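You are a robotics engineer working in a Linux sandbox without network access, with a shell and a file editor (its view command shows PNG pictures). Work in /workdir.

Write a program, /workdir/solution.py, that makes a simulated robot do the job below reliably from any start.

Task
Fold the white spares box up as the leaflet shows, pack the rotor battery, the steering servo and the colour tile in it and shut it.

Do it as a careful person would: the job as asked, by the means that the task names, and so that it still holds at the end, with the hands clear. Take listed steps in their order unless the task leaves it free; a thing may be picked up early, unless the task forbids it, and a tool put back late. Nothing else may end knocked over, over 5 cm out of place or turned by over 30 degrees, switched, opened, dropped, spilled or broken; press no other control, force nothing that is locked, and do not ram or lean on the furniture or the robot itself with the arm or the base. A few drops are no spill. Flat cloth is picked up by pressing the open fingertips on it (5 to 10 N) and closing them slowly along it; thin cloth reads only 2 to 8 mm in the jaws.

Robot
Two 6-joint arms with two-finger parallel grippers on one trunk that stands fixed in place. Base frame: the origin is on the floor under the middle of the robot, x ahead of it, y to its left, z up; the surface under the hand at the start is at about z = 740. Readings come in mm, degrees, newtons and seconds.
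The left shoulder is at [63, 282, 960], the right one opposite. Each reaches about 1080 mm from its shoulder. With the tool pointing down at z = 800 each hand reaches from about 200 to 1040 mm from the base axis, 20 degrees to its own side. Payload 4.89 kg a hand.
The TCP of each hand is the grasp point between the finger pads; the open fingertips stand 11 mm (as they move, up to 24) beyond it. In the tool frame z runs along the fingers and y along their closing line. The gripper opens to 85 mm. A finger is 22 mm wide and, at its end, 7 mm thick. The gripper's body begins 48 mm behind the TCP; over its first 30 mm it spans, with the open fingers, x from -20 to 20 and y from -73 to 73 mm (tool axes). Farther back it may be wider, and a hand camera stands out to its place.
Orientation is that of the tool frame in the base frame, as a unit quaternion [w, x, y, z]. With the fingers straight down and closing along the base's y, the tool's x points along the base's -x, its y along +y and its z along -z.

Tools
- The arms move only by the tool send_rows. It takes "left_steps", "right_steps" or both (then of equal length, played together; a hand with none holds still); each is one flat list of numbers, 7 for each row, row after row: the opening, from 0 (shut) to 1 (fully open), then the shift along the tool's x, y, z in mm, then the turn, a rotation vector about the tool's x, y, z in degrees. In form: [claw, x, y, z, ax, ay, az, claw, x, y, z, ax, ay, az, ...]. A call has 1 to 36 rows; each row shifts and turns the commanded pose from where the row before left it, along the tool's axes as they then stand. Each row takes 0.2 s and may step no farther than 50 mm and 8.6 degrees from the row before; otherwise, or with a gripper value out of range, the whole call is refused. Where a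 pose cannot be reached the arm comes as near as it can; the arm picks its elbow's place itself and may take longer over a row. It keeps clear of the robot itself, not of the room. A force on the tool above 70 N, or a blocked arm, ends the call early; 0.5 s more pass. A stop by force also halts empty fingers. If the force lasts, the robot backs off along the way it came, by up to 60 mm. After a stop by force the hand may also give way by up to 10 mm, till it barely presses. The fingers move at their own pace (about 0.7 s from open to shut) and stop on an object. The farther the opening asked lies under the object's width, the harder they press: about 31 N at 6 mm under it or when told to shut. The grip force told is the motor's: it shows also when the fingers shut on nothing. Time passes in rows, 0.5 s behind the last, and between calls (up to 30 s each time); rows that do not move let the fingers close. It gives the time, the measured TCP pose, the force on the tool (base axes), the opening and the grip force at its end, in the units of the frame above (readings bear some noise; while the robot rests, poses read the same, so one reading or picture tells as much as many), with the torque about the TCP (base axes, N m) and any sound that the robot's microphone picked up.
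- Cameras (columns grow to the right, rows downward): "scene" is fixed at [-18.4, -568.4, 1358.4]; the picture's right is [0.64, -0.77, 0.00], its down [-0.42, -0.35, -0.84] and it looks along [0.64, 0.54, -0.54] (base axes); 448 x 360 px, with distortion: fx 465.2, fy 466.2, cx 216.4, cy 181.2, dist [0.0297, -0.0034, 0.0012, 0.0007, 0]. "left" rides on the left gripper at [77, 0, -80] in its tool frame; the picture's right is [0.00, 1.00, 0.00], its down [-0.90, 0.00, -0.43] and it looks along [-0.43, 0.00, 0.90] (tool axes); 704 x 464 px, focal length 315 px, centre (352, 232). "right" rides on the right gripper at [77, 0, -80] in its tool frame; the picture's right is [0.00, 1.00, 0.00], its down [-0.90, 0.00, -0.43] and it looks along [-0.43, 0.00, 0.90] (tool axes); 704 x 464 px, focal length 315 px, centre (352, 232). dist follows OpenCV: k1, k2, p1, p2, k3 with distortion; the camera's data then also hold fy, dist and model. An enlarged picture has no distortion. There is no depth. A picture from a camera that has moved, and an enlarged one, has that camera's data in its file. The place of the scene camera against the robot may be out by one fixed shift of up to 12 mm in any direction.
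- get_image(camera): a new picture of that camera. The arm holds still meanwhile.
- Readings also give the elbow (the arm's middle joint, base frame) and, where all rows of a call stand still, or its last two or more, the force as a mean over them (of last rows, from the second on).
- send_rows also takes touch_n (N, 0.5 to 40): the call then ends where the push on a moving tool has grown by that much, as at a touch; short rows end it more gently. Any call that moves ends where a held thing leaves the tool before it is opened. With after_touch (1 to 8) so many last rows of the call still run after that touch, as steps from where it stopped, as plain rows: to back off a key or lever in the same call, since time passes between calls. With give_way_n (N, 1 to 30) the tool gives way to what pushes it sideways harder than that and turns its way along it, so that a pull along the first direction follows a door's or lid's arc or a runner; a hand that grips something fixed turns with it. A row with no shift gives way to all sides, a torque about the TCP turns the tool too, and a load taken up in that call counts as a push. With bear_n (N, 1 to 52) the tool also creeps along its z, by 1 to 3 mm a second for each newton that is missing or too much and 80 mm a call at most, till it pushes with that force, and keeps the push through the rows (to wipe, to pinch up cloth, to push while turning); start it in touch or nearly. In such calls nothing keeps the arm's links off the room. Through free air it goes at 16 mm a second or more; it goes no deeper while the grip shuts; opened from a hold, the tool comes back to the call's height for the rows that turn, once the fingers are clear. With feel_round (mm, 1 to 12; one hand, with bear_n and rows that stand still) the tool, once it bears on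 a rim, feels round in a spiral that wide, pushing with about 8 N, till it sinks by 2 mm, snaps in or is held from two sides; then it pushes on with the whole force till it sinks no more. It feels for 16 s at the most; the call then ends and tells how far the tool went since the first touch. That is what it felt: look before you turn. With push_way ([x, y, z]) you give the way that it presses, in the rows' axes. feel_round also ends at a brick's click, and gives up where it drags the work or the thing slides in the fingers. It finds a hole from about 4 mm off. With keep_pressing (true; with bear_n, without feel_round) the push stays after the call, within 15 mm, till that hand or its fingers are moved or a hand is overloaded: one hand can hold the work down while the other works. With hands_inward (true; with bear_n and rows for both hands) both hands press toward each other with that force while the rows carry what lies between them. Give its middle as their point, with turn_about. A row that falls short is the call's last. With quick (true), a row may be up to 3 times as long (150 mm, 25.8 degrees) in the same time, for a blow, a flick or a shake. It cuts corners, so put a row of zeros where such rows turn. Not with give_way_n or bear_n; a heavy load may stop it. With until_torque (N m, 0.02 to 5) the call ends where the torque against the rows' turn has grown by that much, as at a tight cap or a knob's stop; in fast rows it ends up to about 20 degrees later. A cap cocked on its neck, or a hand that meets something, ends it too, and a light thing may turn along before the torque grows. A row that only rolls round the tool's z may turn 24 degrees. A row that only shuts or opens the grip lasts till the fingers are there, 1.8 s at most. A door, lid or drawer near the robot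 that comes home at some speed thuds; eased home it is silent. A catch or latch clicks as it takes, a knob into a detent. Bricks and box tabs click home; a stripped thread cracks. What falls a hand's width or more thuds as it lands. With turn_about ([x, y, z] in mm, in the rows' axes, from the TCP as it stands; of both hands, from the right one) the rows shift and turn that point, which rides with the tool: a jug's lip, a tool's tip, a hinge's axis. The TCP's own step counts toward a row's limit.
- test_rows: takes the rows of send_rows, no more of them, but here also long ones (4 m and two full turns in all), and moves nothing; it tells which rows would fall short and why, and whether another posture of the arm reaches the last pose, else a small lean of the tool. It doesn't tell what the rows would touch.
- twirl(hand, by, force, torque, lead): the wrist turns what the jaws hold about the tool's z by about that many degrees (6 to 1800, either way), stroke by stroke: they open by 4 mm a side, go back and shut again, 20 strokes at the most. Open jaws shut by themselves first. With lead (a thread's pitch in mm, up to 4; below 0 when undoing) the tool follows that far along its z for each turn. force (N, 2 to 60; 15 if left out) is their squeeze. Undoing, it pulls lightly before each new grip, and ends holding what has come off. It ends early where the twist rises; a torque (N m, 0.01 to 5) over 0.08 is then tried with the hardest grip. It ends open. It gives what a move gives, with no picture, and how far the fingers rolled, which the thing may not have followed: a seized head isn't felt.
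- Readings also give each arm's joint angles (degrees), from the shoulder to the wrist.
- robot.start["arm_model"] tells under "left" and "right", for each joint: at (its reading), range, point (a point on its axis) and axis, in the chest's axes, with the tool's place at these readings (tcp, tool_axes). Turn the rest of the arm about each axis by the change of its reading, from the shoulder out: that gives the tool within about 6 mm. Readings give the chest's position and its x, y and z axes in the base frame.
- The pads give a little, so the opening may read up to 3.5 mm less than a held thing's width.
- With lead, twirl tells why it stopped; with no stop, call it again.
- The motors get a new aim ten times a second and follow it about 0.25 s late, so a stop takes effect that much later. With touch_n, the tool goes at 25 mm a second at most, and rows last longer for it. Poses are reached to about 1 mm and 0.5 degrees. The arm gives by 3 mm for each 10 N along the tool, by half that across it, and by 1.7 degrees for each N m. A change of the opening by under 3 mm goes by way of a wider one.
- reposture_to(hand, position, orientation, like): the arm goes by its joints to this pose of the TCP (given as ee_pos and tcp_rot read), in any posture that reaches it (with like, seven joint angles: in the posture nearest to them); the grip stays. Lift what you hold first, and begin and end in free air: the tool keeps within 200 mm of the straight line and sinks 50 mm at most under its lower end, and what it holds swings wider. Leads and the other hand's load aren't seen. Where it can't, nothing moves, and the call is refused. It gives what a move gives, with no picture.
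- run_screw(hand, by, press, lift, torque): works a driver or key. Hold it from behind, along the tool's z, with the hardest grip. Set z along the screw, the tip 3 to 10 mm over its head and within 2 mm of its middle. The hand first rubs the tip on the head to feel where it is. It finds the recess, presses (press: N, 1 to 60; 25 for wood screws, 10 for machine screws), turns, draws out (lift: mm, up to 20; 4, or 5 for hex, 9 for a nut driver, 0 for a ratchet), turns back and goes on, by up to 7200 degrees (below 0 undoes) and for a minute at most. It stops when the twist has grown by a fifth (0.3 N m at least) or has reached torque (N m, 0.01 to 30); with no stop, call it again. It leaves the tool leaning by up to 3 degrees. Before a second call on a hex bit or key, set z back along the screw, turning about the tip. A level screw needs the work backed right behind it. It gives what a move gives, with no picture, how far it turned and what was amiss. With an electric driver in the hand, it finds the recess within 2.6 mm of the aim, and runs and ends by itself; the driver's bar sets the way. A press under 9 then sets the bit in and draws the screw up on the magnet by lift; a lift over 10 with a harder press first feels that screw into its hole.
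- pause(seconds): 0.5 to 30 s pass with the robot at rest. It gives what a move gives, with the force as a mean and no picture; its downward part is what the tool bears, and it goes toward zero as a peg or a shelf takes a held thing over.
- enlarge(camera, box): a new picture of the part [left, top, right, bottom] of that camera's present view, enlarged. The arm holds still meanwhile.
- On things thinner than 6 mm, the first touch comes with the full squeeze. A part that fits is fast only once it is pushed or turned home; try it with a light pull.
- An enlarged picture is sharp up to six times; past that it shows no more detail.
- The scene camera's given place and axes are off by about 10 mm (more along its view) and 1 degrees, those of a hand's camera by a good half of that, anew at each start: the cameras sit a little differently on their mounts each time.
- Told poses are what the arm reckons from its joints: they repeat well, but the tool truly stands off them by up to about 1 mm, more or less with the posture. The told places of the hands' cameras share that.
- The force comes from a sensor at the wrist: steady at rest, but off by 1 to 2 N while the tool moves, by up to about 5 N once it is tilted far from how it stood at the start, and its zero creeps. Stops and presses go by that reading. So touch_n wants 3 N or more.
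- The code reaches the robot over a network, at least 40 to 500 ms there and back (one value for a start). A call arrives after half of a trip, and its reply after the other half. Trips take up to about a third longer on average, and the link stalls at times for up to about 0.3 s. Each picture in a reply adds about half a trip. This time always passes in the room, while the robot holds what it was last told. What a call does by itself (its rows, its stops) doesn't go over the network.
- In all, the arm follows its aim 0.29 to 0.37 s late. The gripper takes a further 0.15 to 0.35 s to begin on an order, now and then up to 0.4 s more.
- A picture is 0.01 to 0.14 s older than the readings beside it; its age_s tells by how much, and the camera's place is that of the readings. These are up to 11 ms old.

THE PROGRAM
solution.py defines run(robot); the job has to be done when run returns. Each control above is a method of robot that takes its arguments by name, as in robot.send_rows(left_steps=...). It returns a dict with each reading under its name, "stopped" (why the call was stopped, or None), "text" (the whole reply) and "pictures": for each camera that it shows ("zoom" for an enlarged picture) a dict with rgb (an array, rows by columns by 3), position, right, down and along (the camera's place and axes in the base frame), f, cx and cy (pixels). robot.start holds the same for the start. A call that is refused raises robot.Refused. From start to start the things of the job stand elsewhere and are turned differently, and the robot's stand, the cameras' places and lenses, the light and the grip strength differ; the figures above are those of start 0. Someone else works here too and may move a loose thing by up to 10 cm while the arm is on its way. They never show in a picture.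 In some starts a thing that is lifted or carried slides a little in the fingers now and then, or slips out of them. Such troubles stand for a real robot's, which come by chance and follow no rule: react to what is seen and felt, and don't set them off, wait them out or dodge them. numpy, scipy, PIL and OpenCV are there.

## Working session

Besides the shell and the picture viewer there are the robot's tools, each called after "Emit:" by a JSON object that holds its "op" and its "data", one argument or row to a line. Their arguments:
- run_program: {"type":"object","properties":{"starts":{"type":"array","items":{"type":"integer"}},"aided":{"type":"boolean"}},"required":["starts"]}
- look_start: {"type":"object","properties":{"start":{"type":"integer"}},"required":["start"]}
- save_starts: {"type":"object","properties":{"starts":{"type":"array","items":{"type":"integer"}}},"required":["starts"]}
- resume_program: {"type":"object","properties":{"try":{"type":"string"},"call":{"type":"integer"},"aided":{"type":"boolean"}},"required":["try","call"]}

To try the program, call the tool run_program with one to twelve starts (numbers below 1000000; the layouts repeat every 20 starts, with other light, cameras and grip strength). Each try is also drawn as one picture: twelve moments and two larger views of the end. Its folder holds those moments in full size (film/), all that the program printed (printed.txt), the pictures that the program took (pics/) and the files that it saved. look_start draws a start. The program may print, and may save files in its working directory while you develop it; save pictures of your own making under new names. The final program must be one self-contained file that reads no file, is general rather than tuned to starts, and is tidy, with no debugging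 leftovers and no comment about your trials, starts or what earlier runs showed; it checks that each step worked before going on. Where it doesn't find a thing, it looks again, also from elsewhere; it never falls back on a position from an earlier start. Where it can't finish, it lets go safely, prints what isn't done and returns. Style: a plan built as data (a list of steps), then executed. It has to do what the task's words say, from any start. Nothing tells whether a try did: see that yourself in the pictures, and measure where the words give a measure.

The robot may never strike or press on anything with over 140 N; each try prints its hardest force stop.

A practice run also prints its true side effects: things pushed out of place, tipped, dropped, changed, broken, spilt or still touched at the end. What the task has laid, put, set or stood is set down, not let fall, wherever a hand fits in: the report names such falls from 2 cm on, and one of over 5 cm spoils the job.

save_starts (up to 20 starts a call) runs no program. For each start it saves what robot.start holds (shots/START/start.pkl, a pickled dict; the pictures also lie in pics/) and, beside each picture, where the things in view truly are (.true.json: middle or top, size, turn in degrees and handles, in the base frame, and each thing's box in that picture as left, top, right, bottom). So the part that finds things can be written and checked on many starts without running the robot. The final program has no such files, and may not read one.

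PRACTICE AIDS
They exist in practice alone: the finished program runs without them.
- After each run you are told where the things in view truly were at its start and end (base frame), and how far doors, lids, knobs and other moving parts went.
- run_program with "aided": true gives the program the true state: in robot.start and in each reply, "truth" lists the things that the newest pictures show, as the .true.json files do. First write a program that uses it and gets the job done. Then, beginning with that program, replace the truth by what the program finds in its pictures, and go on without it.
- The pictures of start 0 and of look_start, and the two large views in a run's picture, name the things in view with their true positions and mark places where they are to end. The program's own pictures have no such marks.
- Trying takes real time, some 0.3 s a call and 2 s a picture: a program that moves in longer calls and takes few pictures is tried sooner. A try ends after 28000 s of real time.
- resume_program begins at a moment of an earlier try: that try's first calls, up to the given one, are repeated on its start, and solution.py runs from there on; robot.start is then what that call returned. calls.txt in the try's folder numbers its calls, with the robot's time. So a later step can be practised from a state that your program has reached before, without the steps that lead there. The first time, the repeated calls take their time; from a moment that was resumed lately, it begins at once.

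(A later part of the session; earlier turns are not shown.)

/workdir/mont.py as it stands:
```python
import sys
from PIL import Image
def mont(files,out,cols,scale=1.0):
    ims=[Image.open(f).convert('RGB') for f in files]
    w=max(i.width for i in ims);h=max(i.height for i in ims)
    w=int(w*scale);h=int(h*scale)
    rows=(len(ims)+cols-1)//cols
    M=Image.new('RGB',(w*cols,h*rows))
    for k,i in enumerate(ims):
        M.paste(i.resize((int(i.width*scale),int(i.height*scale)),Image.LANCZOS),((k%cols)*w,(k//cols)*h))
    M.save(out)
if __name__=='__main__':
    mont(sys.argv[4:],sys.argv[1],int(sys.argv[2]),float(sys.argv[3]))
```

View /workdir/v/o47.png

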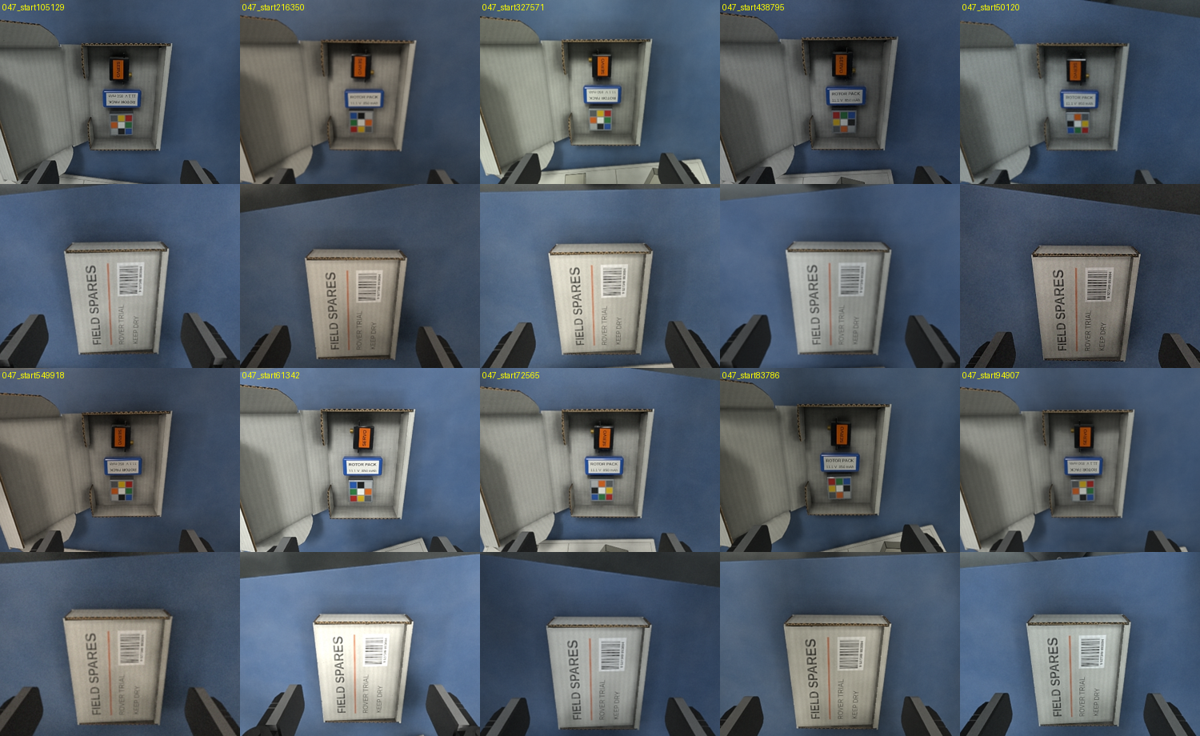

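```bash
cd /workdir; P=runs/047_start72565/pics; python3 mont.py v/o.png 3 0.7 $P/083_right.png $P/086_right.png $P/103_right.png $P/109_right.png $P/116_right.png $P/133_right.png; ls runs/047_start72565/film
```

```text
00_0s.png
01_32s.png
02_60s.png
03_97s.png
04_131s.png
05_183s.png
06_231s.png
07_320s.png
08_399s.png
09_558s.png
10_652s.png
11_758s.png
```

View /workdir/v/o.png

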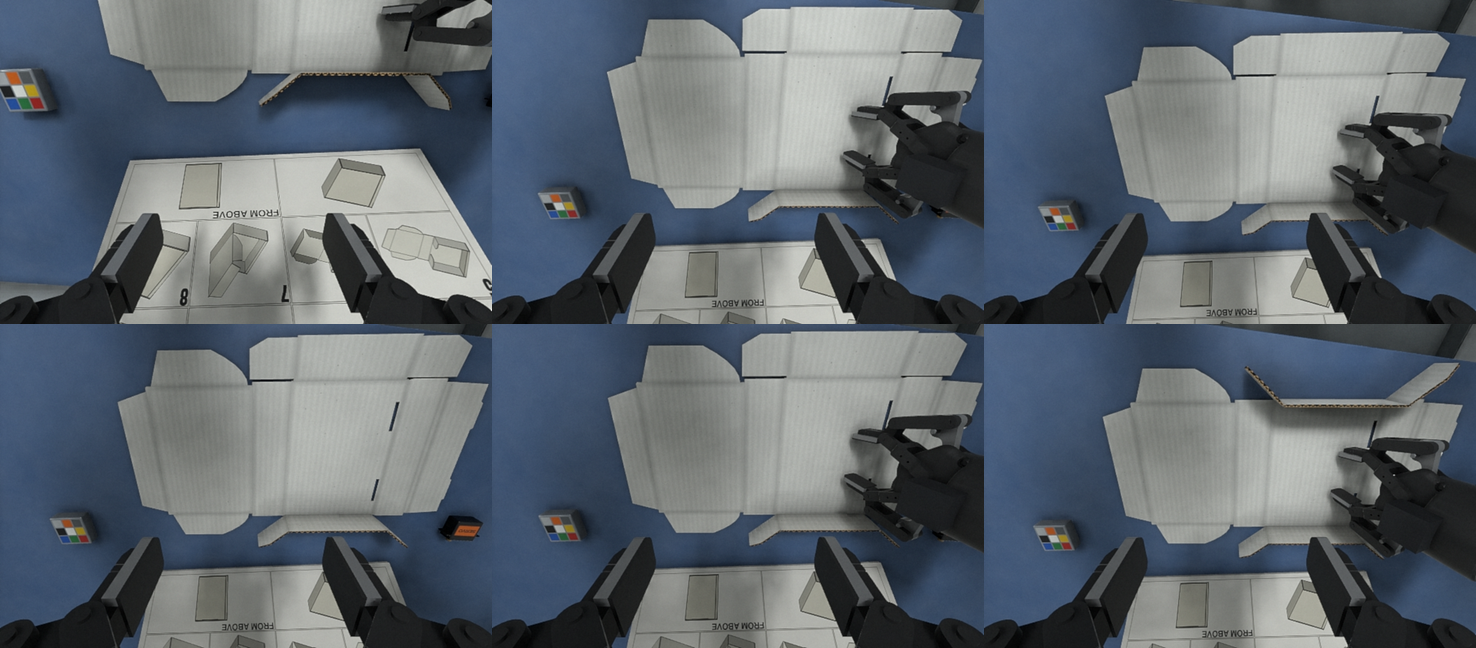

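```bash
cd /workdir; cmp solution.py runs/047_start72565/solution.py && cmp solution.py runs/044_start200/solution.py && echo "solution.py is the tested build"; grep -hv "^done:" runs/04[457]_*/printed.txt | sort | uniq -c; grep -Lc "done: shut" runs/04[457]_*/printed.txt
```

```text
solution.py is the tested build
      1 fold the near side up: it stands at only 25.0 degrees
      1 pack the colour tile: the colour tile has been moved
      2 pack the colour tile: the colour tile slipped out of the fingers
      4 pack the rotor battery: the fingers missed the rotor battery
      1 pack the rotor battery: the rotor battery has been moved
      1 pack the steering servo: the steering servo slipped out of the fingers
```

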